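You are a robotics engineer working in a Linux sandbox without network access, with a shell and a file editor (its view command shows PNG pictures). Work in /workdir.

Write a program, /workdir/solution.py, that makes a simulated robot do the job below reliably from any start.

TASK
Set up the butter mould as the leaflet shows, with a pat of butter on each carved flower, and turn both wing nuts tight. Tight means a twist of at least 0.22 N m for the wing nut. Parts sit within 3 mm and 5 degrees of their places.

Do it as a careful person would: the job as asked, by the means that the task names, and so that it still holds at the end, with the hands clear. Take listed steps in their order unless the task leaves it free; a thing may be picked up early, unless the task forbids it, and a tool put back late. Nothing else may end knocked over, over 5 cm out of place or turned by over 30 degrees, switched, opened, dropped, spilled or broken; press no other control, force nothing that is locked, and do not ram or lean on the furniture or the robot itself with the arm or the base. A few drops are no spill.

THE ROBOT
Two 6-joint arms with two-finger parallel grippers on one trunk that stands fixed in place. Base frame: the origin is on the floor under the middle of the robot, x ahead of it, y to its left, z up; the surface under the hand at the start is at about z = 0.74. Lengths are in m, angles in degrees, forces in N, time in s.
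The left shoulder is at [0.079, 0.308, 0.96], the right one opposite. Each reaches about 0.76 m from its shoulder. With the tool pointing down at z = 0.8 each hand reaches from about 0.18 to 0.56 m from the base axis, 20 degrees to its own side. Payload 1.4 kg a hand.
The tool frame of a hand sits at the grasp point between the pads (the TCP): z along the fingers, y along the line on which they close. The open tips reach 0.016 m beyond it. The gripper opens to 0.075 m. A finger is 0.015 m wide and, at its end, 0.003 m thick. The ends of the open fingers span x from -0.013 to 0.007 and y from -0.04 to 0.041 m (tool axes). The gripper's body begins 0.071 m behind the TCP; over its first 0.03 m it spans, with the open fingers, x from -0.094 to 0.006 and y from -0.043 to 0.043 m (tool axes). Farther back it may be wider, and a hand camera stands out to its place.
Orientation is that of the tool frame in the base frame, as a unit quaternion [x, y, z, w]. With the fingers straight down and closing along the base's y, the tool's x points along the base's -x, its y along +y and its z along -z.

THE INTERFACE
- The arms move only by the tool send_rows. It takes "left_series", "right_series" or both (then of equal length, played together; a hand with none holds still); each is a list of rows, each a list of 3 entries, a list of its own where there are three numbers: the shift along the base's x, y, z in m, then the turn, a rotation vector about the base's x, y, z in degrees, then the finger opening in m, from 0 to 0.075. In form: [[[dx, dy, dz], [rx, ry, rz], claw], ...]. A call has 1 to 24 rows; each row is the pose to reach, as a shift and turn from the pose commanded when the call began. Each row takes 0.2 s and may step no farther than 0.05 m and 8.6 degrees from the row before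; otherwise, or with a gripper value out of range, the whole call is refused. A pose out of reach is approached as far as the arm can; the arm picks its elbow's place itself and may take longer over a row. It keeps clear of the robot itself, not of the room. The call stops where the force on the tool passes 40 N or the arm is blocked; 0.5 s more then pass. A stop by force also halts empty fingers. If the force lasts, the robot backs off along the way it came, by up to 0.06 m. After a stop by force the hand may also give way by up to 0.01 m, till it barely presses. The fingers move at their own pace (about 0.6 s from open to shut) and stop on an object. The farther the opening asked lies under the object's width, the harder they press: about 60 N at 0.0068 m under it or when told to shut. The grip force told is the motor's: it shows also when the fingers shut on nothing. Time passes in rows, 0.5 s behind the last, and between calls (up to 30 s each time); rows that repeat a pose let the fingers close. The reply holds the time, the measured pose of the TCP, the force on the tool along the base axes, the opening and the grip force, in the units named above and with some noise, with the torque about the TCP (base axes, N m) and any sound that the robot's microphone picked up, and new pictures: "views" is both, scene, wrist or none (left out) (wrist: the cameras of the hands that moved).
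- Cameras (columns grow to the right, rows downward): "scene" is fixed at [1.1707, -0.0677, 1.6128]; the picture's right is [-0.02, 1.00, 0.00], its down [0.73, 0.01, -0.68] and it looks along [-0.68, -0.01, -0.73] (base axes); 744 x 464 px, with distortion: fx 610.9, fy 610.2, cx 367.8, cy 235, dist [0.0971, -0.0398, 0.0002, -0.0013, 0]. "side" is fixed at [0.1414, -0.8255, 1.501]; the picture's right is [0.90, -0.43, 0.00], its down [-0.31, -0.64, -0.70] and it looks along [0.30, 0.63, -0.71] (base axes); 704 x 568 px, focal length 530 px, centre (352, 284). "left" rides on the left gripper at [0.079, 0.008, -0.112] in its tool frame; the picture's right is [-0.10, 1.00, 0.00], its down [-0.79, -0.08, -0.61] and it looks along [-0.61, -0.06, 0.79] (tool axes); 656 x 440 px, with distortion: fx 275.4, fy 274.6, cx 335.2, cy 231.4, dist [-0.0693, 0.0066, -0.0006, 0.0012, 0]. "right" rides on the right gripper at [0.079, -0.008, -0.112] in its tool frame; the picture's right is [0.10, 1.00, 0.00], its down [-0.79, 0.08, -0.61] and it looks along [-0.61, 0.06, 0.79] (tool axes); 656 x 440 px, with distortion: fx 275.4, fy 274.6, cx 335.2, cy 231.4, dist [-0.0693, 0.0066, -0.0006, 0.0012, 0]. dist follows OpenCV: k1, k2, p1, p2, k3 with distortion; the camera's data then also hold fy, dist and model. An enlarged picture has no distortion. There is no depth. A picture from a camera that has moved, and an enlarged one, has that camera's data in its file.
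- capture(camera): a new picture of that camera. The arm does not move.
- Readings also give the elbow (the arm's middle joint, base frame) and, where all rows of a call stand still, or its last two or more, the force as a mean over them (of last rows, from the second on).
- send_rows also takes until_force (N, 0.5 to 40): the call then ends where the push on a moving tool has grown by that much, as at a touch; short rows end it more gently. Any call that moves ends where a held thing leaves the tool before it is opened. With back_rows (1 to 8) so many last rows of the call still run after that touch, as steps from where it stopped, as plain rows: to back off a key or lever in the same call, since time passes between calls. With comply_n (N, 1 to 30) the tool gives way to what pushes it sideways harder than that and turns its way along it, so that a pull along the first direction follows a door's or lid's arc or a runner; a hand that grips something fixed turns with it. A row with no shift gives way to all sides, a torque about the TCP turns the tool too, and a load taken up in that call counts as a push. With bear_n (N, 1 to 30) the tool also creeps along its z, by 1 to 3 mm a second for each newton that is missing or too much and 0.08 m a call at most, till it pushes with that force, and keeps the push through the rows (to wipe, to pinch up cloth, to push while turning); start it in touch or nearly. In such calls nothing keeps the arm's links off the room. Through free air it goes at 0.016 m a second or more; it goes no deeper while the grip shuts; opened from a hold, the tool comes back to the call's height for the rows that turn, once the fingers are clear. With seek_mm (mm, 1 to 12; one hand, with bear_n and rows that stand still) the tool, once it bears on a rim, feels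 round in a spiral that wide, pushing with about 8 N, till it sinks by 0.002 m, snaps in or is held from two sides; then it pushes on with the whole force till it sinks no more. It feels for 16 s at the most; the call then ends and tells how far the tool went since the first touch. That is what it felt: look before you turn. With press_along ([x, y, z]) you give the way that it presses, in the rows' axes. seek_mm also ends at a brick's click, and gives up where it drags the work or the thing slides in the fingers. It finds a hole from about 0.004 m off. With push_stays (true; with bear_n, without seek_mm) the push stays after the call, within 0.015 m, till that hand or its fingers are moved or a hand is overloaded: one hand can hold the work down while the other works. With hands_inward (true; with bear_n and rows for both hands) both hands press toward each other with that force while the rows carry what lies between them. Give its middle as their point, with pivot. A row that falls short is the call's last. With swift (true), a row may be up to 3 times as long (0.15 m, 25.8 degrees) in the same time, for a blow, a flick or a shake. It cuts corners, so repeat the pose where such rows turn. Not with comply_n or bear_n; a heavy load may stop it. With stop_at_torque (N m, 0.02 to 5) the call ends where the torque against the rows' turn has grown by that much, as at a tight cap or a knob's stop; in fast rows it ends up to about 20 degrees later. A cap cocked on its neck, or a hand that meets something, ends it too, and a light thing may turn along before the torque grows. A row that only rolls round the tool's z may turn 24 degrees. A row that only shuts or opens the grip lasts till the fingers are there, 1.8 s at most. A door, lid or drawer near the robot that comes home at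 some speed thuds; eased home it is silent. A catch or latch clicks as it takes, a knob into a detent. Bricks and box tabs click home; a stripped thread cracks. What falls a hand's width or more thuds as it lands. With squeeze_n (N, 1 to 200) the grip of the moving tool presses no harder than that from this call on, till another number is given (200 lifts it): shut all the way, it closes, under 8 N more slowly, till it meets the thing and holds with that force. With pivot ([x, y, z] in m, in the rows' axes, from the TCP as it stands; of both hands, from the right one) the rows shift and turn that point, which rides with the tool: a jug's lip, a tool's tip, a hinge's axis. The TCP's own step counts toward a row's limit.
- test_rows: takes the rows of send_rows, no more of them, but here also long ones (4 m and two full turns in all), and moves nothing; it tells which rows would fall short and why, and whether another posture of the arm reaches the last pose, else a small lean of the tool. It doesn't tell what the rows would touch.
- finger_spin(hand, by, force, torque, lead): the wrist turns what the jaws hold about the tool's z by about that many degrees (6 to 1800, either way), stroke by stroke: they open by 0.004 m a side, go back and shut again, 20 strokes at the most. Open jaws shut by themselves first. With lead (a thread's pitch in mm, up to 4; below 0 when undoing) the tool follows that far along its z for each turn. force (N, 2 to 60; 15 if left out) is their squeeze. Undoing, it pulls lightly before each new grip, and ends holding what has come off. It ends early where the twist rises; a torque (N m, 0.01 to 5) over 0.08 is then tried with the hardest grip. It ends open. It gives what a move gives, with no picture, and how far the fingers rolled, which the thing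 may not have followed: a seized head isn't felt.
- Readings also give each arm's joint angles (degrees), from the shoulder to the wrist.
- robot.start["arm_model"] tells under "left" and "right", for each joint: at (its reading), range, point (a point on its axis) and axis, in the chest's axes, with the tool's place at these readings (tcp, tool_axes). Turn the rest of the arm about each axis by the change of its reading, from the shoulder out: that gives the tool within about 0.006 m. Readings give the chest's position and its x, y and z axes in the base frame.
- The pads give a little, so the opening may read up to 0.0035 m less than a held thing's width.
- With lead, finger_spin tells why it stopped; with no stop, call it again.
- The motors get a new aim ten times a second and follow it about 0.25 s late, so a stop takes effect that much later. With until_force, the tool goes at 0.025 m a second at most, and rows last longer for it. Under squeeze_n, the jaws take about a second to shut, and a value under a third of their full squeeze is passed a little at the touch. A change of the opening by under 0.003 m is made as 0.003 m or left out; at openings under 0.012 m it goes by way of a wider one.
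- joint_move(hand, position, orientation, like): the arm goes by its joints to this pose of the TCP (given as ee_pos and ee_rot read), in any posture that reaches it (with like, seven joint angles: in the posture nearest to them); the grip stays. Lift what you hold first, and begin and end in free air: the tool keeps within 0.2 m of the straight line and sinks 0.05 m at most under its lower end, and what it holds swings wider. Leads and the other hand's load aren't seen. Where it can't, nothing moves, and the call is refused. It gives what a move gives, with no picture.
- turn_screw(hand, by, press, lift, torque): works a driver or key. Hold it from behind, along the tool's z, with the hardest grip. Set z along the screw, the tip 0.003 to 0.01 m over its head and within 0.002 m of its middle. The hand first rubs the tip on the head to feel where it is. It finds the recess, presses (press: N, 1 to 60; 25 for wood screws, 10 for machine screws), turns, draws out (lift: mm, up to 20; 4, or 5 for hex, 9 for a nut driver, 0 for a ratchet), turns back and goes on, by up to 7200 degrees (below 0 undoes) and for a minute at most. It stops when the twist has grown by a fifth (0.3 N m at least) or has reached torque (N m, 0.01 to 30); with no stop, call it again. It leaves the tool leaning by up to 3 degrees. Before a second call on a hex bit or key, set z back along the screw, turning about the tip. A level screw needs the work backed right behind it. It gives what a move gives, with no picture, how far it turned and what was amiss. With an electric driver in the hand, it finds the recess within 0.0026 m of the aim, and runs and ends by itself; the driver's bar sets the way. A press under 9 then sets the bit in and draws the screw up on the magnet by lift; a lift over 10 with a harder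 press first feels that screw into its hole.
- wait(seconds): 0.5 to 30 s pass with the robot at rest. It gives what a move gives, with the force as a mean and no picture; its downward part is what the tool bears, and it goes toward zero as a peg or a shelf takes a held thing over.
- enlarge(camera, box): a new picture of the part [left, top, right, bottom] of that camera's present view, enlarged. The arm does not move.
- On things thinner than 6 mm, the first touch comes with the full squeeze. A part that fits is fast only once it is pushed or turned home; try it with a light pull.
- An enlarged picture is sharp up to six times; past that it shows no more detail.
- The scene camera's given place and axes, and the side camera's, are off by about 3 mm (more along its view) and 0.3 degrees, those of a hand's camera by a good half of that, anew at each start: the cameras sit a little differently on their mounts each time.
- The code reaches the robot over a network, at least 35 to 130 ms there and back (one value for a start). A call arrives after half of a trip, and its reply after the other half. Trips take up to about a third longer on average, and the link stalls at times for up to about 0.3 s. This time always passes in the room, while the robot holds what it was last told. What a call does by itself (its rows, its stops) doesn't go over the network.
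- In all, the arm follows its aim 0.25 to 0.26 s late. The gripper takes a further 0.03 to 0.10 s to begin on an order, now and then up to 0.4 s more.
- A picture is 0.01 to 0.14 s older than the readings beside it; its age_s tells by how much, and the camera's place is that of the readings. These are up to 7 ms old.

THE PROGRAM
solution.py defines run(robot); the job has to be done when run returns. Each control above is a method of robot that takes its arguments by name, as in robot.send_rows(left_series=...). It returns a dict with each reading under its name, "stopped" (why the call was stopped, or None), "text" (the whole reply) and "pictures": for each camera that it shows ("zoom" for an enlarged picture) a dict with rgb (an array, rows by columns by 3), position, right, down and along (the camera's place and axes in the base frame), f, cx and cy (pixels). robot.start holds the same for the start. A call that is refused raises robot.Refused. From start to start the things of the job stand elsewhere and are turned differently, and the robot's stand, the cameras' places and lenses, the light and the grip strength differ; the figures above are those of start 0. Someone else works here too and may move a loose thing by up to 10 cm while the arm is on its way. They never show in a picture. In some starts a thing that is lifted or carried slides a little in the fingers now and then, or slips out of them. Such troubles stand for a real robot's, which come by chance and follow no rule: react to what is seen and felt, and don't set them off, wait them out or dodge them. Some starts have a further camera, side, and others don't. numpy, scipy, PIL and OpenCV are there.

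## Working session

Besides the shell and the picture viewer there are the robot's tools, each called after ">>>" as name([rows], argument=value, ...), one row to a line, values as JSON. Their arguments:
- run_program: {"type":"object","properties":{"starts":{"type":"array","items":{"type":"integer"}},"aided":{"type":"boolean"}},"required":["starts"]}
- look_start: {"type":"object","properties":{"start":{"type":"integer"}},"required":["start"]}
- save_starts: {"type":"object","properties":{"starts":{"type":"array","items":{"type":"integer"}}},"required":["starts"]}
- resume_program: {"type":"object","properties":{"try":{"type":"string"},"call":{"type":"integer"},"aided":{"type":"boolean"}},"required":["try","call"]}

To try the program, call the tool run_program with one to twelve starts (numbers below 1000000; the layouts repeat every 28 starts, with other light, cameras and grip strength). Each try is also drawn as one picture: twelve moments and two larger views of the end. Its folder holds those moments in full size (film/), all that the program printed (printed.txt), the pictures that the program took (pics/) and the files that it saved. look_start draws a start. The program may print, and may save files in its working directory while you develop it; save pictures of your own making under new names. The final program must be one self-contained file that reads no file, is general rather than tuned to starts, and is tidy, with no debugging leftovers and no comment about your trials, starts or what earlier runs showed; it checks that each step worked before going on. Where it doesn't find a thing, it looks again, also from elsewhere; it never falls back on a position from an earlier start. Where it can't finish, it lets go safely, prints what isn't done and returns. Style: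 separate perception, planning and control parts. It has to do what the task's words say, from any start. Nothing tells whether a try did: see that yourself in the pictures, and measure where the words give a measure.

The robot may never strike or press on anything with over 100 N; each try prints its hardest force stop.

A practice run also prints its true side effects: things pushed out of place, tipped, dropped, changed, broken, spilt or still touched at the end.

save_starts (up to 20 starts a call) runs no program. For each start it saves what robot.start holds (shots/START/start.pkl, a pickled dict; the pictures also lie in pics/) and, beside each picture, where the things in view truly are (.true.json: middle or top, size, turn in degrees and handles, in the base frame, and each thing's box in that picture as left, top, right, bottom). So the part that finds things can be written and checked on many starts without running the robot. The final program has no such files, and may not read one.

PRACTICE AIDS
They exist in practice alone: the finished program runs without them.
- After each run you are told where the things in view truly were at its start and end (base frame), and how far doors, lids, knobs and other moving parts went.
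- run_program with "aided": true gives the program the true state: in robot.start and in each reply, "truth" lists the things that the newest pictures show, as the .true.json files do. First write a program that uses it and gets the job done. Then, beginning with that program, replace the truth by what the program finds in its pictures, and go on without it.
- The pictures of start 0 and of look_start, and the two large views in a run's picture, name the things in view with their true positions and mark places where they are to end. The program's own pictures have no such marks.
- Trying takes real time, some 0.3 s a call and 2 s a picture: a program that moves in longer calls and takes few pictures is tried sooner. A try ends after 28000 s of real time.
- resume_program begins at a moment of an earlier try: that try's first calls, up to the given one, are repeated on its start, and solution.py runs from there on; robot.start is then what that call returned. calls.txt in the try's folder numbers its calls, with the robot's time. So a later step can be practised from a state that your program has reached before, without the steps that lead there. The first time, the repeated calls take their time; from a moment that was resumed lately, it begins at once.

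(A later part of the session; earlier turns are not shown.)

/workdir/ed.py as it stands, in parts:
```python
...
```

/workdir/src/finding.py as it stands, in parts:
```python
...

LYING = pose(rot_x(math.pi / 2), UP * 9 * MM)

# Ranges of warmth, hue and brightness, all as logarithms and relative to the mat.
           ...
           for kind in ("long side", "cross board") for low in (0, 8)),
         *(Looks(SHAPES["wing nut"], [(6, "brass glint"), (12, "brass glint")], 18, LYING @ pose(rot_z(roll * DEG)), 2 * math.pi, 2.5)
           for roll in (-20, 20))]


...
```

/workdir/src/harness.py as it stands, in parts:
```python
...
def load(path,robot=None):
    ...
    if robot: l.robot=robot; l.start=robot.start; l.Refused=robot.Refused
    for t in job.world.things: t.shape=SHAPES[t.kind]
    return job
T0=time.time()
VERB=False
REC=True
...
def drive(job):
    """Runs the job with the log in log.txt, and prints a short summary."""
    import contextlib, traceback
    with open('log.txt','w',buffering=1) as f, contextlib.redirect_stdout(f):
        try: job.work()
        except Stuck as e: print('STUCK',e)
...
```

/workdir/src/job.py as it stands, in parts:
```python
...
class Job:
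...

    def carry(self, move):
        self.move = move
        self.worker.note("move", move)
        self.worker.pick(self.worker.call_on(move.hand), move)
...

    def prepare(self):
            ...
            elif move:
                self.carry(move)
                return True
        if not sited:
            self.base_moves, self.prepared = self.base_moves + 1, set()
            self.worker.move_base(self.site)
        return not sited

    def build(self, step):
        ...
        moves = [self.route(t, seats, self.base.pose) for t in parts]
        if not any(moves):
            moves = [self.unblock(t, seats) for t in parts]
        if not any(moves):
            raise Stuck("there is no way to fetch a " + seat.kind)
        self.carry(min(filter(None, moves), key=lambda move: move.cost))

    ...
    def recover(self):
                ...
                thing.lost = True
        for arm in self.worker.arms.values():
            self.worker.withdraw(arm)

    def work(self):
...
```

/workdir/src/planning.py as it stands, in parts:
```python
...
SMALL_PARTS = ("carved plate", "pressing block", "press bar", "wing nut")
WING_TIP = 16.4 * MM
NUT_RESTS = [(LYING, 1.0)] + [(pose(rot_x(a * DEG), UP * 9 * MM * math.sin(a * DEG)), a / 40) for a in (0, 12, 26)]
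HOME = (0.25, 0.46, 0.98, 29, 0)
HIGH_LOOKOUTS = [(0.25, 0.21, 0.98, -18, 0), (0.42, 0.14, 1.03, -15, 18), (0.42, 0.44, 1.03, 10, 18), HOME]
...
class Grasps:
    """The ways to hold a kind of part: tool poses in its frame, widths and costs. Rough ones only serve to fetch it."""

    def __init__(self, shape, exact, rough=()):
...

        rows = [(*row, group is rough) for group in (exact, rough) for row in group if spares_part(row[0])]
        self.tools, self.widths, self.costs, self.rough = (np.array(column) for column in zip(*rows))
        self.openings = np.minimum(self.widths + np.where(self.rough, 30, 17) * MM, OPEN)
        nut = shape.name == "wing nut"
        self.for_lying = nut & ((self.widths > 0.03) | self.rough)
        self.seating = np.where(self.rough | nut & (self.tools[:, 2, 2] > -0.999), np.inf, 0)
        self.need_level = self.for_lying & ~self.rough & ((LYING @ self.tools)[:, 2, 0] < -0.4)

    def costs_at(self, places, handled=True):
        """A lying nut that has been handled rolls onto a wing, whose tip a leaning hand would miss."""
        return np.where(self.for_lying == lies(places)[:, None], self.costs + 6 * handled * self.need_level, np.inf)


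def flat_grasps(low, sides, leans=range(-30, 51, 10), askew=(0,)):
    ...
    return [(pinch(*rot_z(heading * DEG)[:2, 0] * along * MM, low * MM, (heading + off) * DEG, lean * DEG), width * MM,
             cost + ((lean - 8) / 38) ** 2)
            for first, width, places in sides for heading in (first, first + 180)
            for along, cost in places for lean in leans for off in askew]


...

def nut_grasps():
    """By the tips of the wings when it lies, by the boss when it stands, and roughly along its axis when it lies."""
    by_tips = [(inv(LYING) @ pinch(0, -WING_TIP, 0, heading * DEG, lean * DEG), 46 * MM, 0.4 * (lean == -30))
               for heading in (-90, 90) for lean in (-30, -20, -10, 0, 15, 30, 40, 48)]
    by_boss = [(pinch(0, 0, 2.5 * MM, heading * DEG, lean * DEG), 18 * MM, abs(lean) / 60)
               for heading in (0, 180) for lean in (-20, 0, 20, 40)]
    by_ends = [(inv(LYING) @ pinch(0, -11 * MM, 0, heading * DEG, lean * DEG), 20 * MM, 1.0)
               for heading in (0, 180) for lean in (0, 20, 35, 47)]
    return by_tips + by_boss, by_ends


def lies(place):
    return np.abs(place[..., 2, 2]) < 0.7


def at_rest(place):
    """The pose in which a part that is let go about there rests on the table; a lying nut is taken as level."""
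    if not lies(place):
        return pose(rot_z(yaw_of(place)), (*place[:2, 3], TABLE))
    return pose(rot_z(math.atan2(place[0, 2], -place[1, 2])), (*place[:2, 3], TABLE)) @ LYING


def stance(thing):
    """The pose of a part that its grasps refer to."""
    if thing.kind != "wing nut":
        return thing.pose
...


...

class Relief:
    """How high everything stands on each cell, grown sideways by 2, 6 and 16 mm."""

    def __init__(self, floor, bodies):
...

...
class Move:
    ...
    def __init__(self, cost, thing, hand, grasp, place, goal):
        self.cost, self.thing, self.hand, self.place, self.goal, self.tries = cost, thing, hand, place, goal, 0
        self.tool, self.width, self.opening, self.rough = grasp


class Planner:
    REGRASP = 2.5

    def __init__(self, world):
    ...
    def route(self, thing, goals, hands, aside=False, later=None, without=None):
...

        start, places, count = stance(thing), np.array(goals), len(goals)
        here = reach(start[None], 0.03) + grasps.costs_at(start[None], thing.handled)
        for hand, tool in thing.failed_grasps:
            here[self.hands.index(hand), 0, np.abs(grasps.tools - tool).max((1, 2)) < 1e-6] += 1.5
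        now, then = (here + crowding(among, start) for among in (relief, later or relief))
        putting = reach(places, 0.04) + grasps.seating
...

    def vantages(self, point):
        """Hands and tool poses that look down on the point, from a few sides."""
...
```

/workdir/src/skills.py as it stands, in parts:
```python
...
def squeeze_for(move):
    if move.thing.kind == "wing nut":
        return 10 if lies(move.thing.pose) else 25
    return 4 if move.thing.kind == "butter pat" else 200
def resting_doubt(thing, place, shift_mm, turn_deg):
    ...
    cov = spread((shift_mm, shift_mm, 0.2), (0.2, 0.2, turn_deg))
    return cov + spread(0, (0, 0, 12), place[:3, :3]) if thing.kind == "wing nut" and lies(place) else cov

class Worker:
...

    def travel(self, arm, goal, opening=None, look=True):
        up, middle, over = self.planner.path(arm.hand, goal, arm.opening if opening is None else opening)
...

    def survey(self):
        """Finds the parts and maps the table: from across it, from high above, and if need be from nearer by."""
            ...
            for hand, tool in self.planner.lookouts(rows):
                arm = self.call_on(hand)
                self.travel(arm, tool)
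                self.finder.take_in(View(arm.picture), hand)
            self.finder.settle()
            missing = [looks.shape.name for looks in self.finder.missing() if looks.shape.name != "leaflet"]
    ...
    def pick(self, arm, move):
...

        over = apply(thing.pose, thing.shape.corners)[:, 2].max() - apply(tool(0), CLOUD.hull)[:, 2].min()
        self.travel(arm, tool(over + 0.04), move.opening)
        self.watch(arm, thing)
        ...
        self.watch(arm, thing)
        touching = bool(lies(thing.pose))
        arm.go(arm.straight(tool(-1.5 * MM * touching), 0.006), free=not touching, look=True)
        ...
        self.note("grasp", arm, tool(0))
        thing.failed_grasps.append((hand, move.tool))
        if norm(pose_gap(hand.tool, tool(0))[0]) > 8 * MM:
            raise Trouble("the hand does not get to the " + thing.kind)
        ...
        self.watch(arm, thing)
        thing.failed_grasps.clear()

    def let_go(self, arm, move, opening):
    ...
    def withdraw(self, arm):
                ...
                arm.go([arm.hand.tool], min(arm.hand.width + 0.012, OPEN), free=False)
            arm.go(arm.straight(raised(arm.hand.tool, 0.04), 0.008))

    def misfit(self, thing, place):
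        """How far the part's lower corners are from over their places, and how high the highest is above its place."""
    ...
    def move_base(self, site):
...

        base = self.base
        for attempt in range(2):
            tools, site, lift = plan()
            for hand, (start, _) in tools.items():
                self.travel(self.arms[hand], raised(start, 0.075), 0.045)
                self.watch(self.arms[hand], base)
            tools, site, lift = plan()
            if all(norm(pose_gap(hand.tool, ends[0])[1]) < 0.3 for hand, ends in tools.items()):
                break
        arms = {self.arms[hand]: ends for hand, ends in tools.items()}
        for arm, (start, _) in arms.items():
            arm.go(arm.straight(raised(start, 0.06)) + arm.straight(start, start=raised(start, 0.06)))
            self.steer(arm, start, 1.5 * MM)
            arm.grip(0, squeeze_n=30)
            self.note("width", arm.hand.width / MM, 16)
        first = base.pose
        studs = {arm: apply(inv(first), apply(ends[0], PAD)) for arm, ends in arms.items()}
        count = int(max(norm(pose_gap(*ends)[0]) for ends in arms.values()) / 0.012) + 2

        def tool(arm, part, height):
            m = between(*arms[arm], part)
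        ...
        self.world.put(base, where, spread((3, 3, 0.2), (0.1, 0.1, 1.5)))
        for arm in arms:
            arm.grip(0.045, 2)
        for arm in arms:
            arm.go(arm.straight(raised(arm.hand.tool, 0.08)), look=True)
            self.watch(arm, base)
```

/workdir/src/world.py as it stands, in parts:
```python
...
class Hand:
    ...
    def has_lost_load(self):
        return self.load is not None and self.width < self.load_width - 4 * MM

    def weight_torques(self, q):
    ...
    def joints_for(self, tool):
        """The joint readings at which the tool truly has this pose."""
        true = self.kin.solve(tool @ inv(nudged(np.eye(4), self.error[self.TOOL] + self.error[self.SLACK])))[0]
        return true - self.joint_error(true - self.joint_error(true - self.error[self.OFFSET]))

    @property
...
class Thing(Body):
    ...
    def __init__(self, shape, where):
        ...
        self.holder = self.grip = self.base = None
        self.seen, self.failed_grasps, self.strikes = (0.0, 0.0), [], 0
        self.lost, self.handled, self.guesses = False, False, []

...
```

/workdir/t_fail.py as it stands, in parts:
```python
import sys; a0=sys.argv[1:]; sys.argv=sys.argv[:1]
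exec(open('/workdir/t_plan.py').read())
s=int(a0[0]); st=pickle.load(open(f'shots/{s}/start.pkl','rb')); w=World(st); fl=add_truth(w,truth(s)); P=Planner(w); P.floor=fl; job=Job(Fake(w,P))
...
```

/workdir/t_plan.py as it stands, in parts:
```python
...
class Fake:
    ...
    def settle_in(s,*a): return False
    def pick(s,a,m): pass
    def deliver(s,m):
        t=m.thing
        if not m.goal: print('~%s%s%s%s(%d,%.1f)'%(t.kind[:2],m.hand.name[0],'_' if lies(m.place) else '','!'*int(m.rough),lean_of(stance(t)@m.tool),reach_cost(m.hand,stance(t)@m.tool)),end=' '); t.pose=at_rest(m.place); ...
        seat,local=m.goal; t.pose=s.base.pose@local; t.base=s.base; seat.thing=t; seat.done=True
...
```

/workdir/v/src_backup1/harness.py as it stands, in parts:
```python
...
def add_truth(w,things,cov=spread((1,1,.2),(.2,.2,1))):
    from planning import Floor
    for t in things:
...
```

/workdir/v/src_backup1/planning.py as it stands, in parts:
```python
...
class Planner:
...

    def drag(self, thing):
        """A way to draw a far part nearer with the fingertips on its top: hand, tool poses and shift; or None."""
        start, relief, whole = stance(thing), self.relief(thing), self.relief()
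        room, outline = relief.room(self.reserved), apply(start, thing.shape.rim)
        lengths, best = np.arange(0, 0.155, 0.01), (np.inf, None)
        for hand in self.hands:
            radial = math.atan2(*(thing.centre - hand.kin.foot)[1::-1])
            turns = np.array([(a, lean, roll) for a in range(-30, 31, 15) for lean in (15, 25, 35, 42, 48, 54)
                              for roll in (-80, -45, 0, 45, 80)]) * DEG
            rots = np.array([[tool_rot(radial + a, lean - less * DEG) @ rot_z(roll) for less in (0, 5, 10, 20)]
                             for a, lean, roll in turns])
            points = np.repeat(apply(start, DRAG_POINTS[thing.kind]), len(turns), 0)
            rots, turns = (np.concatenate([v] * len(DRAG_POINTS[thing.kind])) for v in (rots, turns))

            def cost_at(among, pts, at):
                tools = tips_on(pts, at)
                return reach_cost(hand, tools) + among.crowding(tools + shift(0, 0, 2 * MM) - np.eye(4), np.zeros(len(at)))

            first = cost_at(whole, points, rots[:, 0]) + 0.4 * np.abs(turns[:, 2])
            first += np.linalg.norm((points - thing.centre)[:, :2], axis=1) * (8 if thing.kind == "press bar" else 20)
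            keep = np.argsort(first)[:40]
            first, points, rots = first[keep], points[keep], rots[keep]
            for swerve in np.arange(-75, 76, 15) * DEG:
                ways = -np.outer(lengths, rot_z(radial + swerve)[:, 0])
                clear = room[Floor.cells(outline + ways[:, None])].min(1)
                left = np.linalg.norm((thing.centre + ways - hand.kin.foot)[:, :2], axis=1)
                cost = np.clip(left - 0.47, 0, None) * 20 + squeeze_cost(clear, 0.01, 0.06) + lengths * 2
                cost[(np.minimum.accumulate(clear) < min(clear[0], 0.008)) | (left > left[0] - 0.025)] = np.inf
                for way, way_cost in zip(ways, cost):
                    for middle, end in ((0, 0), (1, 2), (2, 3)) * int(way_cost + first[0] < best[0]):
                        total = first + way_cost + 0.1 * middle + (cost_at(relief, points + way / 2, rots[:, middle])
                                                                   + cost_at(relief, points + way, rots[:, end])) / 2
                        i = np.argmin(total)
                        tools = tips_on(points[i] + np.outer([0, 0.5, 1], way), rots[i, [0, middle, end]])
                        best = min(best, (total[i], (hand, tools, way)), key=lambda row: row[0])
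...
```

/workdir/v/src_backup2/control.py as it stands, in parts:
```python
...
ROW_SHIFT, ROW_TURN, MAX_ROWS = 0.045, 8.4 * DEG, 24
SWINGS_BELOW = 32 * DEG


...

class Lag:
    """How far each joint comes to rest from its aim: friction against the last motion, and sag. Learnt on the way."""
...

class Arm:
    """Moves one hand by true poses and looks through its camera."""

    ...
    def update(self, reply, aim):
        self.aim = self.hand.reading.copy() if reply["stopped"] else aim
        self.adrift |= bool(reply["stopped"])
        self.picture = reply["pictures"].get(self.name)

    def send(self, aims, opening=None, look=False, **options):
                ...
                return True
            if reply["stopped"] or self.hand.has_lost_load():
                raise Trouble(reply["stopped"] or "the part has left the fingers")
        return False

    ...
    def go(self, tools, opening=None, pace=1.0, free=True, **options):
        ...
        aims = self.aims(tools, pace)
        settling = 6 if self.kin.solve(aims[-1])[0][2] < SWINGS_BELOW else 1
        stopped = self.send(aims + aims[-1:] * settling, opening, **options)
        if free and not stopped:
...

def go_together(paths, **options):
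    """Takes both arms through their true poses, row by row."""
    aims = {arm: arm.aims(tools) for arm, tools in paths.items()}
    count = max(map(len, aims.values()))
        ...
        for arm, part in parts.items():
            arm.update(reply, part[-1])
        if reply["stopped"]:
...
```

```bash
cd /workdir; rm -rf v/src_backup3; cp -r src v/src_backup3; python - <<'E'
from ed import edit
edit('world',
('''        """The joint readings at which the tool truly has this pose."""
        true = self.kin.solve(tool @ inv(nudged(np.eye(4), self.error[self.TOOL] + self.error[self.SLACK])))[0]
        return true - self.joint_error(true - self.joint_error(true - self.error[self.OFFSET]))
''','''        """The joint readings at which the tool truly has this pose, as far as their ranges allow."""
        true = self.kin.solve(tool @ inv(nudged(np.eye(4), self.error[self.TOOL] + self.error[self.SLACK])))[0]
        read = true - self.joint_error(true - self.joint_error(true - self.error[self.OFFSET]))
        return np.clip(read, self.kin.low + 1.5 * DEG, self.kin.high - 1.5 * DEG)
'''),
('''        self.seen, self.failed_grasps, self.strikes = (0.0, 0.0), [], 0
''','''        self.seen, self.tried_grasps, self.strikes, self.drags = (0.0, 0.0), [], 0, 0
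'''),
('''        return self.load is not None and self.width < self.load_width - 4 * MM
''','''        return self.load is not None and self.width < min(self.load_width - 4 * MM, self.load_width * 0.6)
'''))
edit('control',
('''class Lag:''','''class FellShort(Trouble):
    """The arm could not take a pose, and its call ended there."""


class Lag:'''),
('''        self.aim = self.hand.reading.copy() if reply["stopped"] else aim
        self.adrift |= bool(reply["stopped"])
        self.picture = reply["pictures"].get(self.name)
''','''        ended = bool(reply["stopped"]) or falls_short(reply)
        self.aim = self.hand.reading.copy() if ended else aim
        self.adrift |= ended
        self.picture = reply["pictures"].get(self.name)
'''),
('''class Arm:
''','''def falls_short(reply):
    return "out of reach" in reply["text"]


def check(reply):
    if reply["stopped"]:
        raise Trouble(reply["stopped"])
    if falls_short(reply):
        raise FellShort("a pose is out of reach")


class Arm:
'''),
('''            if reply["stopped"] or self.hand.has_lost_load():
                raise Trouble(reply["stopped"] or "the part has left the fingers")
''','''            if self.hand.has_lost_load():
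                raise Trouble("the part has left the fingers")
            check(reply)
'''),
('''        settling = 6 if self.kin.solve(aims[-1])[0][2] < SWINGS_BELOW else 1
''','''        settling = 14 if self.kin.solve(aims[-1])[0][2] < CREEPS_BELOW else 1
'''),
('SWINGS_BELOW = 32 * DEG\n','CREEPS_BELOW = 36 * DEG  # With a straighter elbow the hand takes seconds to get to where it is read.\n'),
('''        if reply["stopped"]:
            raise Trouble(reply["stopped"])
'''+'\n\ndef' if False else '''            arm.update(reply, part[-1])
        if reply["stopped"]:
            raise Trouble(reply["stopped"])
''','''            arm.update(reply, part[-1])
        check(reply)
'''),
('''def go_together(paths, **options):
    """Takes both arms through their true poses, row by row."""
''','''def go_together(paths, opening=None, **options):
    """Takes the arms through their true poses, row by row."""
    for arm in paths:
        arm.opening = arm.opening if opening is None else opening
'''))
edit('finding',
('''LYING = pose(rot_x(math.pi / 2), UP * 9 * MM)
''','''# A wing nut rests standing, lying on its boss, or nodding on the boss's rim and the tops of its wings.
LYING = pose(rot_x(math.pi / 2), UP * 9 * MM)
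NODDING = pose(rot_x(123.2 * DEG), UP * 14.1 * MM)
'''),
('''         *(Looks(SHAPES["wing nut"], [(6, "brass glint"), (12, "brass glint")], 18, LYING @ pose(rot_z(roll * DEG)), 2 * math.pi, 2.5)
           for roll in (-20, 20))]
''','''         *(Looks(SHAPES["wing nut"], [(6, "brass glint"), (12, "brass glint")], 18, rest, 2 * math.pi, 2.5)
           for rest in (LYING @ pose(rot_z(-20 * DEG)), LYING @ pose(rot_z(20 * DEG)), NODDING))]
'''))
edit('planning',
('''        self.for_lying = nut & ((self.widths > 0.03) | self.rough)
        self.seating = np.where(self.rough | nut & (self.tools[:, 2, 2] > -0.999), np.inf, 0)
        self.need_level = self.for_lying & ~self.rough & ((LYING @ self.tools)[:, 2, 0] < -0.4)
''','''        self.seating = np.where(self.rough | nut & (self.tools[:, 2, 2] > -0.999), np.inf, 0)
        self.need_level = (self.rests == 1) & ~self.rough & ((LYING @ self.tools)[:, 2, 0] < -0.4)
'''),
('''        self.tools, self.widths, self.costs, self.rough = (np.array(column) for column in zip(*rows))
''','''        self.tools, self.widths, self.costs, self.rests, self.rough = (np.array(column) for column in zip(*rows))
'''),
('''    """The ways to hold a kind of part: tool poses in its frame, widths and costs. Rough ones only serve to fetch it."""
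''','''    """The ways to hold a kind of part: tool poses in its frame, widths, costs, and how the part must rest for them.
    Rough ones only serve to fetch it."""
'''),
('np.where(self.for_lying == lies(places)[:, None],','np.where(self.rests == rest_of(places)[:, None],'),
('''             cost + ((lean - 8) / 38) ** 2)
''','''             cost + ((lean - 8) / 38) ** 2, 0)
'''),
(('def nut_grasps():','def stance(thing):'),'''def nut_grasps():
    """By the boss when it stands, else by the tips of the wings, or roughly along its axis when it lies."""
    by_tips = [(inv(rest) @ pinch(*apply(rest, UP * WING_TIP)[:2], 0, heading * DEG, lean * DEG), 46 * MM, 0.4 * (lean == -30),
                rest_of(rest))
               for rest in (LYING, NODDING) for heading in (-90, 90) for lean in (-30, -20, -10, 0, 15, 30, 40, 48)]
    by_boss = [(pinch(0, 0, 2.5 * MM, heading * DEG, lean * DEG), 18 * MM, abs(lean) / 60, 0)
               for heading in (0, 180) for lean in (-20, 0, 20, 40)]
    by_ends = [(inv(LYING) @ pinch(0, -11 * MM, 0, heading * DEG, lean * DEG), 20 * MM, 1.5, 1)
               for heading in (0, 180) for lean in (0, 20, 35, 47)]
    return by_tips + by_boss, by_ends


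def rest_of(place):
    """0 for a part that stands, 1 for one that lies, 2 for one that nods."""
    return np.digitize(place[..., 2, 2], (0.7, -0.33))


def at_rest(place):
    """The pose in which a part that is let go about there rests on the table; a lying nut is taken as level."""
    if not rest_of(place):
        return pose(rot_z(yaw_of(place)), (*place[:2, 3], TABLE))
    return pose(rot_z(math.atan2(place[0, 2], -place[1, 2])), (*place[:2, 3], TABLE)) @ (LYING, NODDING)[rest_of(place) - 1]


'''),
('''        start, places, count = stance(thing), np.array(goals), len(goals)
''','''        start = at_rest(thing.pose) if thing.kind == "wing nut" else thing.pose
        places, count = np.array(goals), len(goals)
'''),
('''        for hand, tool in thing.failed_grasps:
            here[self.hands.index(hand), 0, np.abs(grasps.tools - tool).max((1, 2)) < 1e-6] += 1.5
''','''        for hand, tool in thing.tried_grasps:
            here[self.hands.index(hand), 0] += 1.5 * np.exp(-np.abs(grasps.tools - tool)[:, :3, :3].max((1, 2)) / 0.2)
'''),
('''

class Relief:''','''
# Where a fingertip may press on a part to drag it.
TOPS = {"carved plate": box_dots((-26, 26), (-16, 16), (12, 12), 14) * MM,
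        "pressing block": box_dots((-26, 26), (-17, 17), (10, 10), 14) * MM,
        "press bar": box_dots((-90, 90), (-6, 6), (14, 14), 45) * MM,
        "wing nut": np.array([(0, 8, 6), (0, -8, 6)]) * MM}


class Relief:'''),
('''    def vantages(self, point):''','''    def drag(self, thing):
        """A hand, its pose and opening with one fingertip on the part, and a shift over free table to a better place."""
        def badness(xy):
            return np.min([((np.linalg.norm(xy - hand.kin.foot[:2], axis=-1) - 0.36) / 0.15) ** 2 for hand in self.hands], axis=0)

        among, relief = self.relief(), self.relief(thing)
        room, outline = relief.room(), apply(thing.pose, thing.shape.rim)
        tops = apply(thing.pose, TOPS[thing.kind])
        tops = tops[tops[:, 2] > tops[:, 2].max() - 2 * MM]
        shifts = []
        for heading in np.arange(0, 360, 15) * DEG:
            for length in (0.04, 0.06, 0.09, 0.12):
                by = rot_z(heading)[:, 0] * length
                gaps = [room[Floor.cells(outline + by * part)].min() for part in np.linspace(0, 1, 9)]
                if min(gaps) >= min(gaps[0], 6 * MM):
                    shifts.append((badness((thing.centre + by)[:2]) + squeeze_cost(gaps[-1], 0.008, 0.05), by))
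        options = []
        for hand, lean, roll, swerve in itertools.product(self.hands, (0, 25, 50, 60, 65, 70), (-80, 0, 80), (-25, 0, 25)):
            rot = tool_rot(math.atan2(*(thing.centre - hand.kin.foot)[1::-1]) + swerve * DEG, lean * DEG) @ rot_z(roll * DEG)
            opening = 0.05 if roll and lean > 30 else 0.0
            ends = CLOUD.at(opening)[CLOUD.points[:, 2] > 15 * MM] @ rot.T
            tip = ends[ends[:, 2] < ends[:, 2].min() + 0.5 * MM].mean(0)
            tools = np.array([pose(rot, top - tip) for top in tops])
            costs = reach_cost(hand, tools) + squeeze_cost(hand.kin.solve(tools)[1], 0, 0.08) + lean / 70 + abs(swerve) / 100
            costs += among.crowding(tools + shift(0, 0, 3 * MM) - np.eye(4), np.full(len(tools), opening))
            options += [(cost + extra + norm(unit((top - thing.centre)[:2]) - unit(by[:2])), hand, tool, opening, by)
                        for cost, tool, top in zip(costs, tools, tops) for extra, by in shifts if cost + extra < np.inf]
        for _, hand, tool, opening, by in sorted(options, key=lambda row: row[0])[:400]:
            way = np.array([moved(tool, by * part - UP * 5 * MM) for part in np.linspace(0, 1, 6)])
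            if (reach_cost(hand, way) + relief.crowding(way, np.full(len(way), opening))).max() < np.inf:
                return hand, tool, opening, by
        return None

    def vantages(self, point):'''),
('''        self.tool, self.width, self.opening, self.rough = grasp
''','''        self.tool, self.width, self.opening, self.rough = grasp

    def strains(self):
        """Whether the arm would have to stretch so far that its readings become unsafe."""
        return self.hand.kin.solve(self.thing.pose @ self.tool)[1] < 0.042
'''))
edit('skills',
('return 10 if lies(move.thing.pose) else 25','return 10 if rest_of(move.thing.pose) else 25'),
('if thing.kind == "wing nut" and lies(place) else cov','if thing.kind == "wing nut" and rest_of(place) == 1 else cov'),
(('    def travel(self','    def survey(self'),'''    def way(self, arm, goal, opening):
        up, middle, over = self.planner.path(arm.hand, goal, arm.opening if opening is None else opening)
        rise = arm.straight(up, 0.025) if norm(pose_gap(arm.hand.tool, up)[0]) > 2 * MM else []
        return rise + [middle, over] + arm.straight(goal, 0.02, over)

    def travel(self, arm, goal, opening=None, look=True):
        arm.go(self.way(arm, goal, opening), opening, look=look)

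    def park(self, needed=None):
        """Takes the arms home, both at once if both are out, unless only the needed one is."""
        homes = {arm: mirrored(hand, *HOME) for hand, arm in self.arms.items()}
        out = [arm for arm, home in homes.items() if norm(pose_gap(arm.hand.tool, home)[0]) > 0.05]
        if len(out) == 2:
            go_together({arm: self.way(arm, homes[arm], None) for arm in out})
        elif out and out[0] is not needed:
            self.travel(out[0], homes[out[0]], look=False)

    def call_on(self, hand):
        """The arm of this hand, with the other one out of its way."""
        self.park(self.arms[hand])
        return self.arms[hand]

    def look_from(self, hand, tool):
        """The arm of this hand, with a picture from this pose or as near to it as it gets."""
        arm = self.call_on(hand)
        try:
            self.travel(arm, tool, None if hand.load else OPEN)
        except FellShort:
            arm.rest()
        return arm

'''),
('''                arm = self.call_on(hand)
                self.travel(arm, tool)
                self.finder.take_in(View(arm.picture), hand)
''','''                self.finder.take_in(View(self.look_from(hand, tool).picture), hand)
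'''),
('''            arm = self.call_on(hand)
            self.travel(arm, tool, None if hand.load else OPEN)
            arm.look()
''','''            arm = self.look_from(hand, tool)
            arm.look()
'''),
('''        over = apply(thing.pose, thing.shape.corners)[:, 2].max() - apply(tool(0), CLOUD.hull)[:, 2].min()
''','''        thing.tried_grasps.append((hand, move.tool))
        over = apply(thing.pose, thing.shape.corners)[:, 2].max() - apply(tool(0), CLOUD.hull)[:, 2].min()
'''),
('touching = bool(lies(thing.pose))','touching = bool(rest_of(thing.pose))'),
('''        thing.failed_grasps.append((hand, move.tool))
''',''),
('''        thing.failed_grasps.clear()
''','''
    def drag(self, thing, hand, tool, opening, by):
        """Slides a part over the table under a fingertip; it is looked for afterwards."""
        arm, planned = self.call_on(hand), thing.pose

        def at(height, part=0.0):
            return moved(tool, thing.pose[:3, 3] - planned[:3, 3] + UP * height + by * part)

        self.travel(arm, at(0.05), opening)
        self.watch(arm, thing)
        for height in (0.022, 0.008):
            arm.go(arm.straight(at(height), 0.008), look=True)
            self.watch(arm, thing)
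        self.steer(arm, at(0.008), 2 * MM)
        self.note("grasp", arm, at(0.008))
        thing.lost, thing.guesses = True, [thing.pose, moved(thing.pose, by)]
        arm.go(arm.straight(at(-6 * MM), 0.004), free=False)
        self.note("press", hand.force, pose_gap(at(0), hand.tool)[0] / MM)
        arm.go(arm.straight(at(-6 * MM, 1), 0.006, at(-6 * MM)), free=False)
        self.note("press", hand.force, pose_gap(at(0, 1), hand.tool)[0] / MM)
        arm.go(arm.straight(at(0.04, 1), 0.01))
        thing.pose = moved(thing.pose, by)
'''),
('''            arm.go(arm.straight(raised(arm.hand.tool, 0.04), 0.008))

''','''            with contextlib.suppress(FellShort):
                arm.go(arm.straight(raised(arm.hand.tool, 0.04), 0.008))

'''),
(('        base = self.base\n        for attempt in range(2):','        first = base.pose'),'''        base = self.base
        self.park()
        for attempt in range(2):
            go_together({self.arms[hand]: self.way(self.arms[hand], raised(start, 0.075), 0.045)
                         for hand, (start, _) in plan()[0].items()}, 0.045, views="wrist")
            for arm in self.arms.values():
                self.watch(arm, base)
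            tools, site, lift = plan()
            if all(norm(pose_gap(hand.tool, ends[0])[1]) < 0.3 for hand, ends in tools.items()):
                break
        arms = {self.arms[hand]: ends for hand, ends in tools.items()}
        go_together({arm: arm.straight(raised(start, 0.06)) + arm.straight(start, start=raised(start, 0.06))
                     for arm, (start, _) in arms.items()})
        for arm, (start, _) in arms.items():
            self.steer(arm, start, 1.5 * MM)
            arm.grip(0, squeeze_n=30)
            self.note("width", arm.hand.width / MM, 16)
            if abs(arm.hand.width - 15.5 * MM) > 3 * MM:
                raise Trouble("the grip on a stud failed")
'''),
('''        for arm in arms:
            arm.go(arm.straight(raised(arm.hand.tool, 0.08)), look=True)
            self.watch(arm, base)
''','''        go_together({arm: arm.straight(raised(arm.hand.tool, 0.08)) for arm in arms}, views="wrist")
        for arm in arms:
            self.watch(arm, base)
'''))
edit('geom',('import functools\n','import contextlib\nimport functools\n'))
edit('job',
('''    def carry(self, move):
        self.move = move
''','''    def drag(self, thing):
        """Slides a part to where it is easier to take, if there is a way. Returns whether it was tried."""
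        plan = thing.kind in TOPS and thing.drags < 3 and self.planner.drag(thing)
        if plan:
            thing.drags += 1
            self.worker.note("drag", thing.kind, plan[0].name, round(lean_of_(plan[1])), plan[2], plan[3] / MM)
            self.worker.drag(thing, *plan)
        return bool(plan)

    def carry(self, move):
        if move.strains() and self.drag(move.thing):
            return
        self.move = move
'''.replace('round(lean_of_(plan[1]))','math.acos(-plan[1][2, 2]) / DEG')),
('''                self.carry(move)
                return True
''','''                self.carry(move)
                return True
            elif self.drag(thing):
                return True
'''),
('''        if not any(moves):
            raise Stuck("there is no way to fetch a " + seat.kind)
        self.carry(min(filter(None, moves), key=lambda move: move.cost))
''','''        if any(moves):
            self.carry(min(filter(None, moves), key=lambda move: move.cost))
        elif not any(self.drag(t) for t in parts):
            raise Stuck("there is no way to fetch a " + seat.kind)
'''),
('''                for arm in self.worker.arms.values():
                    self.worker.park(arm)
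''','''                self.worker.park()
'''))
s=open('t_plan.py').read().replace("'_' if lies(m.place) else ''","'_'*int(rest_of(m.place))").replace("    def pick(s,a,m): pass\n","    def pick(s,a,m): pass\n    def drag(s,t,h,tool,op,by): print('DRAG',t.kind[:2],h.name[0],'lean %.0f spare %.0f'%(math.acos(-tool[2,2])/DEG,h.kin.solve(tool)[1]/MM),op,f1(by[:2],MM),end=' '); t.pose=moved(t.pose,by)\n")
open('t_plan.py','w').write(s)
s=open('src/harness.py').read().replace("    for t in job.world.things: t.shape=SHAPES[t.kind]\n","    for t in job.world.things:\n        t.shape=SHAPES[t.kind]\n        for k,v in dict(tried_grasps=[],drags=0).items(): t.__dict__.setdefault(k,v)\n")
open('src/harness.py','w').write(s)
E
grep -n "lies(" src/*.py; python t_plan.py 0 4 11 13 15 16 17 18
```

```text
0 ~prl(20,0.0) ~prr(9,0.0) DRAG wi r lean 60 spare 82 0.05 [31.1 -115.9] ~wir_!(35,0.0) ~wir(-19,0.0) DRAG wi r lean 50 spare 137 0.05 [-38.6 10.4] ~wir_(29,0.0) ~wir(-9,0.0) BASE [320.0 -30.0] -90 (0.073, 'gap 102', '0s') DRAG ca r lean 25 spare 80 0.0 [-34.6 20.0] .~cal!(54,0.0) .............13s
4 ~prl(20,0.0) ~wil_!(0,1.0) ~wil(-9,0.0) DRAG wi l lean 0 spare 265 0.0 [0.0 40.0] ~wil_(0,0.0) ~wil(-19,0.0) BASE [440.0 15.0] -90 (0.051, 'gap 76', '2s') .DRAG ca r lean 50 spare 129 0.0 [-84.9 -84.9] .....crL20:0.7 .......9s
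11 DRAG wi l lean 0 spare 121 0.0 [-28.3 28.3] ~wil(-9,0.0) ~wir(48,0.0) BASE [410.0 15.0] -80 (0.0, 'gap 87', '0s') ~cal!(54,0.9) .caL29:1.7 .......DRAG pr l lean 25 spare 72 0.0 [-45.0 77.9] .prR40:0.7 ...8s
13 ~prr(20,0.0) DRAG wi r lean 0 spare 85 0.0 [31.1 -115.9] ~wir(-19,0.0) ~wil_(15,0.0) ~wil(-29,0.0) BASE [440.0 15.0] -90 (0.0, 'gap 107', '0s') caR40:1.5 caL29:3.5 ........DRAG pr r lean 50 spare 97 0.0 [-60.0 -103.9] ....5s
15 ~prr(9,0.0) ~wil(40,0.0) ~wir(40,0.1) DRAG ca l lean 50 spare 37 0.0 [-103.9 60.0] BASE [380.0 15.0] 100 (0.0, 'gap 73', '2s') .DRAG ca l lean 25 spare 52 0.0 [-86.9 -23.3] caL9:0.6 ........DRAG pr l lean 25 spare 92 0.0 [-77.9 45.0] ....7s
16 ~wir(-9,0.0) ~wir(40,0.0) ~wir(20,0.0) BASE [380.0 -60.0] -90 (0.0, 'gap 91', '0s') ......crL29:0.7 ...DRAG pr r lean 50 spare 24 0.0 [-115.9 31.1] prR40:0.7 ..wiR0:2.5 11s
17 ~wir_(15,0.0) ~wil(40,0.0) ~wir(-19,0.0) BASE [410.0 15.0] 90 (0.023, 'gap 91', '0s') DRAG ca l lean 25 spare 31 0.0 [-0.0 -60.0] caL29:1.7 caR47:5.5 ...........wiL0:2.9 12s
18 ~prr(29,0.0) ~wil(40,0.0) DRAG wi r lean 50 spare 81 0.05 [-120.0 0.0] ~wir_(29,0.0) ~wir(-19,0.0) BASE [425.0 45.0] -80 (0.0, 'gap 103', '0s') ~cal!(54,1.1) DRAG ca l lean 25 spare 72 0.0 [-38.6 10.4] .caL20:1.5 ........DRAG pr r lean 50 spare 89 0.0 [-103.9 -60.0] ....19s
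```

```bash
cd /workdir; python - <<'E'
import sys; sys.path.insert(0,'/workdir/src')
from harness import *
from lay import truth
s=18; st=pickle.load(open(f'shots/{s}/start.pkl','rb')); w=World(st); fl=add_truth(w,truth(s)); P=Planner(w); P.floor=fl
thing=max(w.of_kind('carved plate'),key=lambda t:t.pose[0,3]); hand=w.hands['left']; among=P.relief()
tops=apply(thing.pose,TOPS[thing.kind])
for lean,roll,swerve in itertools.product((50,60,65,70),(-80,80),(0,)):
    rot = tool_rot(math.atan2(*(thing.centre - hand.kin.foot)[1::-1]) + swerve * DEG, lean * DEG) @ rot_z(roll * DEG)
    opening = 0.05
    ends = CLOUD.at(opening)[CLOUD.points[:, 2] > 15 * MM] @ rot.T
    tip = ends[ends[:, 2] < ends[:, 2].min() + 0.5 * MM].mean(0)
    tools = np.array([pose(rot, top - tip) for top in tops]); i=hand.kin.solve(tools)[1].argmax()
    print(lean,roll,f1(hand.kin.solve(tools[i])[0],DEG),'%.0f'%(hand.kin.solve(tools[i])[1]/MM),reach_cost(hand,tools[i]),among.crowding(raised(tools[i],.003)[None],np.array([opening])), apply(tools[i],CLOUD.hull)[:,2].min(),apply(tools[i],CLOUD.at(opening))[:,2].min())
E
```

```text
50 -80 [9.7 76.3 31.7 22.0 -1.6 -78.6] 20 0.6945359299996541 [0.] 0.7424147260739871 0.7518448074081806
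50 80 [0.9 77.7 28.7 23.7 5.0 75.8] 16 0.9010299030367804 [0.] 0.7424147260739871 0.7518448074081806
60 -80 [9.9 71.6 49.9 -1.4 -2.0 -78.8] 48 0.0 [0.] 0.7413391433505945 0.752
60 80 [0.6 72.5 47.9 -0.2 6.0 76.5] 44 0.0004196406848633538 [0.] 0.7413391433505945 0.752
65 -80 [9.9 71.4 55.3 -11.7 -2.2 -79.0] 59 0.0 [0.] 0.7408432633088871 0.752
65 80 [0.4 72.2 53.5 -10.5 6.4 77.0] 55 0.0 [0.] 0.7408432633088871 0.752
70 -80 [10.0 72.3 59.0 -21.3 -2.3 -79.2] 67 0.0 [0.] 0.740432292770021 0.752
70 80 [0.3 73.0 57.3 -20.1 6.8 77.5] 63 0.0 [0.] 0.740432292770021 0.752
```

```bash
cd /workdir; python - <<'E'
from ed import edit
edit('planning',
('opening = 0.05 if roll and lean > 30 else 0.0','opening = OPEN if roll else 0.0'),
('cost = squeeze_cost(spare, 2 * MM, 45 * MM) + squeeze','cost = 2 * squeeze_cost(spare, 2 * MM, 80 * MM) + squeeze'),
('costs = reach_cost(hand, tools) + squeeze_cost(hand.kin.solve(tools)[1], 0, 0.08) + lean / 70 + abs(swerve) / 100','costs = 2 * reach_cost(hand, tools) + lean / 70 + abs(swerve) / 100'),
('''            way = np.array([moved(tool, by * part - UP * 5 * MM) for part in np.linspace(0, 1, 6)])
''','''            way = np.array([moved(tool, by * part) for part in np.linspace(0, 1, 6)])
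'''))
E
python t_plan.py 0 1 4 10 11 13 15 16 17 18
```

```text
0 ~prl(20,0.0) ~prr(9,0.0) DRAG wi l lean 50 spare 99 0.075 [31.1 -115.9] ~wir_!(35,0.7) ~wir(-19,0.0) DRAG wi r lean 50 spare 129 0.075 [-38.6 10.4] ~wir_(40,0.0) ~wir(-9,0.0) BASE [320.0 -30.0] -90 (0.073, 'gap 102', '0s') DRAG ca r lean 25 spare 80 0.075 [-34.6 20.0] .DRAG ca l lean 50 spare 73 0.075 [-115.9 -31.1] DRAG ca l lean 50 spare 152 0.075 [-84.9 -84.9] .............16s
1 DRAG wi l lean 0 spare 257 0.075 [90.0 0.0] ~wil(40,0.6) ~wir(40,0.0) BASE [380.0 90.0] -80 (0.023, 'gap 124', '0s') caR29:1.5 DRAG ca l lean 60 spare 88 0.075 [-77.9 45.0] DRAG ca l lean 50 spare 78 0.075 [-90.0 0.0] caL20:1.4 .....buL40:1.2 .....wiR0:0.9 9s
4 ~prl(20,0.0) ~wil_!(0,1.0) ~wil(-9,0.0) DRAG wi l lean 0 spare 265 0.0 [0.0 40.0] ~wil_(0,0.0) ~wil(-19,0.0) BASE [440.0 15.0] -90 (0.051, 'gap 76', '1s') .DRAG ca r lean 50 spare 129 0.075 [-84.9 -84.9] .....crL20:2.2 .buR20:0.9 ..prR29:0.7 ..13s
10 ~wil(-19,0.0) ~wir(-9,0.3) BASE [365.0 30.0] -100 (0.0, 'gap 96', '0s') .DRAG ca r lean 60 spare 97 0.075 [-115.9 31.1] caR29:1.8 .........prR20:0.7 ..6s
11 DRAG wi l lean 0 spare 121 0.075 [-28.3 28.3] ~wil(-9,0.0) ~wir(48,0.0) BASE [410.0 15.0] -80 (0.0, 'gap 100', '0s') ~cal!(54,2.7) .caR40:2.7 ....crL29:0.8 ...prR40:1.1 ..DRAG wi l lean 0 spare 68 0.075 [20.0 34.6] DRAG wi l lean 0 spare 64 0.075 [-23.3 -86.9] wiL0:3.5 9s
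13 ~prr(20,0.0) DRAG wi r lean 0 spare 85 0.075 [31.1 -115.9] ~wir(-9,0.0) ~wil_(15,0.0) ~wil(-29,0.0) BASE [440.0 15.0] -90 (0.0, 'gap 107', '0s') caR40:2.2 DRAG ca l lean 50 spare 89 0.075 [-52.0 -30.0] caL29:2.2 ....crL29:0.7 buR29:0.9 ..prR49:1.3 ...6s
15 ~prr(20,0.0) ~wil(40,0.0) ~wir(40,0.1) DRAG ca l lean 60 spare 74 0.075 [-103.9 60.0] BASE [380.0 15.0] 100 (0.0, 'gap 73', '2s') .DRAG ca l lean 50 spare 138 0.075 [-103.9 -60.0] caL9:0.7 ...crL20:0.9 ........7s
16 ~wir(-9,0.1) ~wir(-19,0.0) ~wir(40,0.0) BASE [380.0 -60.0] -90 (0.0, 'gap 91', '0s') caL20:0.7 caR29:0.9 ....crL40:1.9 ...DRAG pr r lean 70 spare 67 0.075 [-120.0 0.0] prR40:1.0 ...7s
17 ~wir_(15,0.0) ~wil(40,0.0) ~wir(-9,0.0) BASE [410.0 15.0] 90 (0.023, 'gap 91', '0s') DRAG ca l lean 50 spare 124 0.075 [-0.0 -60.0] caL40:2.1 DRAG ca r lean 70 spare 74 0.075 [-120.0 0.0] caR40:2.1 ...........~wil(20,0.0) .8s
18 ~prr(29,0.1) ~wil(40,0.0) DRAG ca l lean 65 spare 49 0.075 [-115.9 31.1] DRAG ca l lean 50 spare 104 0.075 [-60.0 0.0] DRAG wi r lean 50 spare 74 0.075 [-103.9 -60.0] ~wir_(40,0.0) ~wir(-19,0.0) BASE [425.0 45.0] -80 (0.0, 'gap 103', '0s') caR29:1.2 DRAG ca l lean 25 spare 69 0.075 [10.4 -38.6] caL20:3.1 ....crL29:1.0 buR29:1.5 .prR40:0.7 prR49:1.3 prR40:0.8 .wiR0:0.9 7s
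```

```bash
cd /workdir; python - <<'E'
from ed import edit
edit('planning',
('cost = 2 * squeeze_cost(spare, 2 * MM, 80 * MM) + squeeze','cost = squeeze_cost(spare, 2 * MM, 70 * MM) + 4 * (spare < STRAIN) + squeeze'),
('costs = 2 * reach_cost(hand, tools) + lean / 70 + abs(swerve) / 100','costs = 3 * reach_cost(hand, tools) + lean / 70 + abs(swerve) / 100'),
('''        """Whether the arm would have to stretch so far that its readings become unsafe."""
        return self.hand.kin.solve(self.thing.pose @ self.tool)[1] < 0.042
''','''        return self.hand.kin.solve(self.thing.pose @ self.tool)[1] < STRAIN
'''),
('WING_TIP = 16.4 * MM\n','WING_TIP = 16.4 * MM\nSTRAIN = 42 * MM  # Nearer than this to full stretch, the hand is far from where it is read.\n'),
('room, outline = relief.room(), apply(thing.pose, thing.shape.rim)','room, lasting, outline = relief.room(), relief.room(self.reserved), apply(thing.pose, thing.shape.rim)'),
('''                    shifts.append((badness((thing.centre + by)[:2]) + squeeze_cost(gaps[-1], 0.008, 0.05), by))
''','''                    left = lasting[Floor.cells(outline + by)].min()
                    shifts.append((badness((thing.centre + by)[:2]) + squeeze_cost(left, 0.004, 0.05), by))
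'''))
edit('job',('            elif self.drag(thing):\n','            elif thing in in_way and self.drag(thing):\n'))
E
(python t_plan.py $(seq 0 9) > /tmp/p1.txt &) ; python t_plan.py $(seq 10 19) > /tmp/p2.txt; sleep 10; cat /tmp/p1.txt /tmp/p2.txt
```

```text
0 ~prl(20,0.0) ~prr(9,0.0) DRAG wi l lean 50 spare 99 0.075 [31.1 -115.9] ~wir_!(35,0.2) ~wir(-19,0.0) DRAG wi r lean 50 spare 129 0.075 [-38.6 10.4] ~wir_(29,0.0) ~wir(-9,0.0) BASE [320.0 -30.0] -90 (0.073, 'gap 102', '0s') ~car(29,0.0) .DRAG ca l lean 50 spare 73 0.075 [-115.9 -31.1] ~cal(40,0.3) .............12s
1 DRAG wi l lean 0 spare 257 0.075 [-30.0 52.0] ~wir(40,0.0) DRAG wi l lean 0 spare 262 0.0 [38.6 -10.4] ~wil_!(20,0.9) DRAG wi l lean 50 spare 144 0.075 [-84.9 -84.9] ~wil_!(20,0.0) ~wil(-29,5.5) BASE [380.0 90.0] -80 (0.023, 'gap 125', '0s') ~cal!(48,0.3) .caR20:1.6 .....buL40:0.8 ......9s
2 ~prr(9,0.0) ~cal!(48,0.0) ~wil(-19,0.0) ~wil(20,0.0) ~wil(20,0.0) ~wil(0,0.0) ~wir(40,0.0) ~wil(40,0.0) BASE [305.0 15.0] 90 (0.0, 'gap 81', '0s') ..............7s
3 ~wir(-9,0.0) ~wir(-9,0.0) BASE [365.0 -15.0] -80 (0.0, 'gap 90', '0s') .caL20:0.8 ....crL29:1.0 ....prR0:0.9 ..3s
4 ~prl(20,0.0) ~wil_!(0,1.0) ~wil(-9,0.0) BASE [440.0 15.0] -90 (0.051, 'gap 76', '1s') .~car(40,0.0) .....crL20:5.1 .buR20:0.7 ....~wil(-19,0.0) .9s
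5 ~wir(40,0.0) ~wil_(-9,0.0) ~wil(-29,0.0) BASE [350.0 45.0] 90 (0.0, 'gap 99', '0s') ...........prL40:1.3 ..5s
6 ~prr(9,0.0) ~wil(-9,0.0) ~wil(29,0.0) ~wil(40,0.0) BASE [350.0 75.0] -90 (0.0, 'gap 101', '0s') caR29:1.1 ~cal(40,0.3) .............6s
7 ~prl(9,0.0) ~prr(9,0.0) ~wil(-9,0.0) ~wir(-19,0.0) ~wil(20,0.0) BASE [350.0 -60.0] -90 (0.0, 'gap 102', '0s') .~cal(39,0.1) .....crL40:1.5 ...prR40:0.7 ...5s
8 ~prr(20,0.0) ~wil_(29,0.0) ~wil(-9,0.2) ~wir_(40,0.0) ~wir(-9,0.0) BASE [365.0 15.0] 90 (0.047, 'gap 90', '0s') caL20:1.1 ~car(40,0.0) .............5s
9 ~wil(-19,0.0) BASE [395.0 0.0] -90 (0.0, 'gap 91', '0s') ~wir(40,0.0) ..........prL40:1.0 ...3s
10 ~wil(-19,0.0) ~wir(-9,0.1) ~car!(54,0.2) BASE [365.0 30.0] -100 (0.0, 'gap 96', '0s') ..............3s
11 DRAG wi l lean 0 spare 121 0.075 [103.9 60.0] ~wir(48,0.0) ~wil_(15,0.0) ~wil(-9,0.2) ~wil(20,0.2) BASE [410.0 15.0] -80 (0.0, 'gap 100', '0s') DRAG ca l lean 70 spare 65 0.075 [-115.9 -31.1] .~cal(40,0.1) .........prR40:0.9 ...10s
12 ~prr(-19,0.1) ~wir(-9,0.0) ~wil(-29,0.0) BASE [425.0 15.0] 70 (0.0, 'gap 105', '0s') .~car(40,0.0) .loL-9:0.7 .....buR40:2.6 .prL40:0.8 ..wiL0:0.6 4s
13 ~prr(20,0.0) ~wir(-9,4.6) ~wil_(15,0.0) ~wil(-29,0.0) BASE [440.0 15.0] -90 (0.0, 'gap 107', '0s') caR40:1.7 DRAG ca l lean 50 spare 89 0.075 [-52.0 -30.0] caL29:1.9 ........prR40:1.0 ...4s
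14 ~wil(40,0.1) ~wir_(40,0.0) ~wir(-19,0.0) ~wil(20,0.0) BASE [350.0 -45.0] -90 (0.0, 'gap 102', '0s') .caL20:1.3 ........prR40:1.2 ...5s
15 ~prr(9,0.0) ~wil(40,0.0) ~wir(40,0.1) DRAG ca l lean 60 spare 72 0.075 [-103.9 60.0] BASE [380.0 15.0] 100 (0.0, 'gap 73', '3s') .caL47:2.6 ....crL20:0.6 .......8s
16 ~wir(-9,0.0) ~wir(-19,0.0) ~wir(40,0.0) BASE [380.0 -60.0] -90 (0.0, 'gap 91', '0s') ......crL40:1.5 ...DRAG pr r lean 70 spare 67 0.075 [-120.0 0.0] prR40:0.9 ...6s
17 ~wir_(15,0.0) ~wil(40,0.0) ~wil(20,0.0) ~wir(-19,0.0) BASE [410.0 15.0] 90 (0.023, 'gap 91', '0s') DRAG ca l lean 50 spare 124 0.075 [-0.0 -60.0] caL29:2.0 DRAG ca r lean 65 spare 65 0.075 [-115.9 31.1] caR40:2.1 ............8s
18 ~prr(29,0.0) ~wil(40,0.0) DRAG wi r lean 50 spare 74 0.075 [-103.9 -60.0] ~wir_(29,0.0) ~wir(-19,0.0) BASE [425.0 45.0] -80 (0.0, 'gap 103', '0s') DRAG ca l lean 65 spare 49 0.075 [-115.9 31.1] DRAG ca l lean 50 spare 104 0.075 [-60.0 0.0] ~cal!(27,0.0) ......crL29:0.9 buR29:1.6 ..prR49:1.2 ..wiR0:0.6 9s
19 ~wil_(-9,0.0) ~wil(-19,0.0) ~wil_(-9,0.0) ~wil(-19,0.8) BASE [380.0 30.0] 110 (0.0, 'gap 91', '0s') caL40:1.6 ~car(40,0.0) .......buR20:1.3 ....wiR0:1.4 5s
```

```bash
cd /workdir; cat >> src/harness.py <<'E'
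def resume(robot,path,steps=None):
    """Goes on from a checkpoint; the robot may have moved since."""
    job=load(path,robot); job.world.take_reading(robot.start) if 'left_ee_pos' in robot.start else None
    for a in job.worker.arms.values():
        if norm(pose_gap(a.aim,a.hand.reading)[0])>.012: a.aim=a.hand.reading.copy(); a.adrift=True
    if steps: import job as J; J.MOST_STEPS=steps; job.finish=lambda:None; job.__class__=ShortJob
    drive(job)
class ShortJob(DevJob):
    def __getstate__(s): return {k:v for k,v in s.__dict__.items() if k!='finish'}
E
cat > solution.py <<'E'
import sys; sys.path.insert(0,'/workdir/src')
from harness import *
def run(robot): resume(robot,'/workdir/runs/042_start18/ck/121.pkl',7)
E
```

```text
(no output)
```

>>> resume_program(try="042_start18", call=123, aided=true)

```text
start 18: the program ran to its end; ended at 457 s after 35 calls; force stops 0; side effects: bm carved0 is still touched; picture: runs/044_start18/film.png
truly, at the start (base frame, m): mould base middle [0.512, 0.038, 0.8], turned -89.0 degrees; long side middle [0.414, 0.437, 0.776], turned 31.0 degrees; long side middle [0.44, 0.394, 0.776], turned 31.0 degrees; cross board middle [0.466, 0.351, 0.773], turned 31.0 degrees; cross board middle [0.492, 0.309, 0.773], turned 31.0 degrees; cross board middle [0.518, 0.266, 0.773], turned 31.0 degrees; carved plate middle [0.764, 0.393, 0.746], turned -94.0 degrees; butter pat middle [0.461, -0.181, 0.762], turned -6.0 degrees; pressing block middle [0.389, 0.146, 0.756], turned -139.0 degrees; carved plate middle [0.469, -0.377, 0.746], turned 41.0 degrees; butter pat middle [0.453, -0.266, 0.762], turned -6.0 degrees; pressing block middle [0.687, -0.345, 0.756], turned 83.0 degrees; press bar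 middle [0.351, -0.214, 0.747], turned 95.0 degrees; wing nut middle [0.372, -0.014, 0.749], turned -106.0 degrees; wing nut middle [0.685, -0.212, 0.749], turned 127.0 degrees; butter slate middle [0.457, -0.224, 0.744], turned -96.0 degrees
truly, at the end (base frame, m): mould base middle [0.365, 0.092, 0.8], turned -90.0 degrees; long side middle [0.414, 0.437, 0.776], turned 31.0 degrees; long side middle [0.44, 0.394, 0.776], turned 31.0 degrees; cross board middle [0.466, 0.351, 0.773], turned 31.0 degrees; cross board middle [0.492, 0.309, 0.773], turned 31.0 degrees; cross board middle [0.518, 0.266, 0.773], turned 31.0 degrees; carved plate middle [0.757, 0.388, 0.865], turned -94.0 degrees; butter pat middle [0.461, -0.181, 0.762], turned -6.0 degrees; pressing block middle [0.359, -0.459, 0.756], turned -160.0 degrees; carved plate middle [0.469, -0.377, 0.746], turned 41.0 degrees; butter pat middle [0.453, -0.266, 0.762], turned -6.0 degrees; pressing block middle [0.687, -0.345, 0.756], turned 83.0 degrees; press bar middle [0.351, -0.214, 0.747], turned 95.0 degrees; wing nut middle [0.524, -0.432, 0.749], turned 170.0 degrees; little fir middle [0.38, -0.59, 0.767], turned -90.0 degrees; board stand middle [0.466, 0.351, 0.75], turned -59.0 degrees
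calls 156 troubles 1 ['STUCK too many tries have failed'] STUCK too many tries have failed
```

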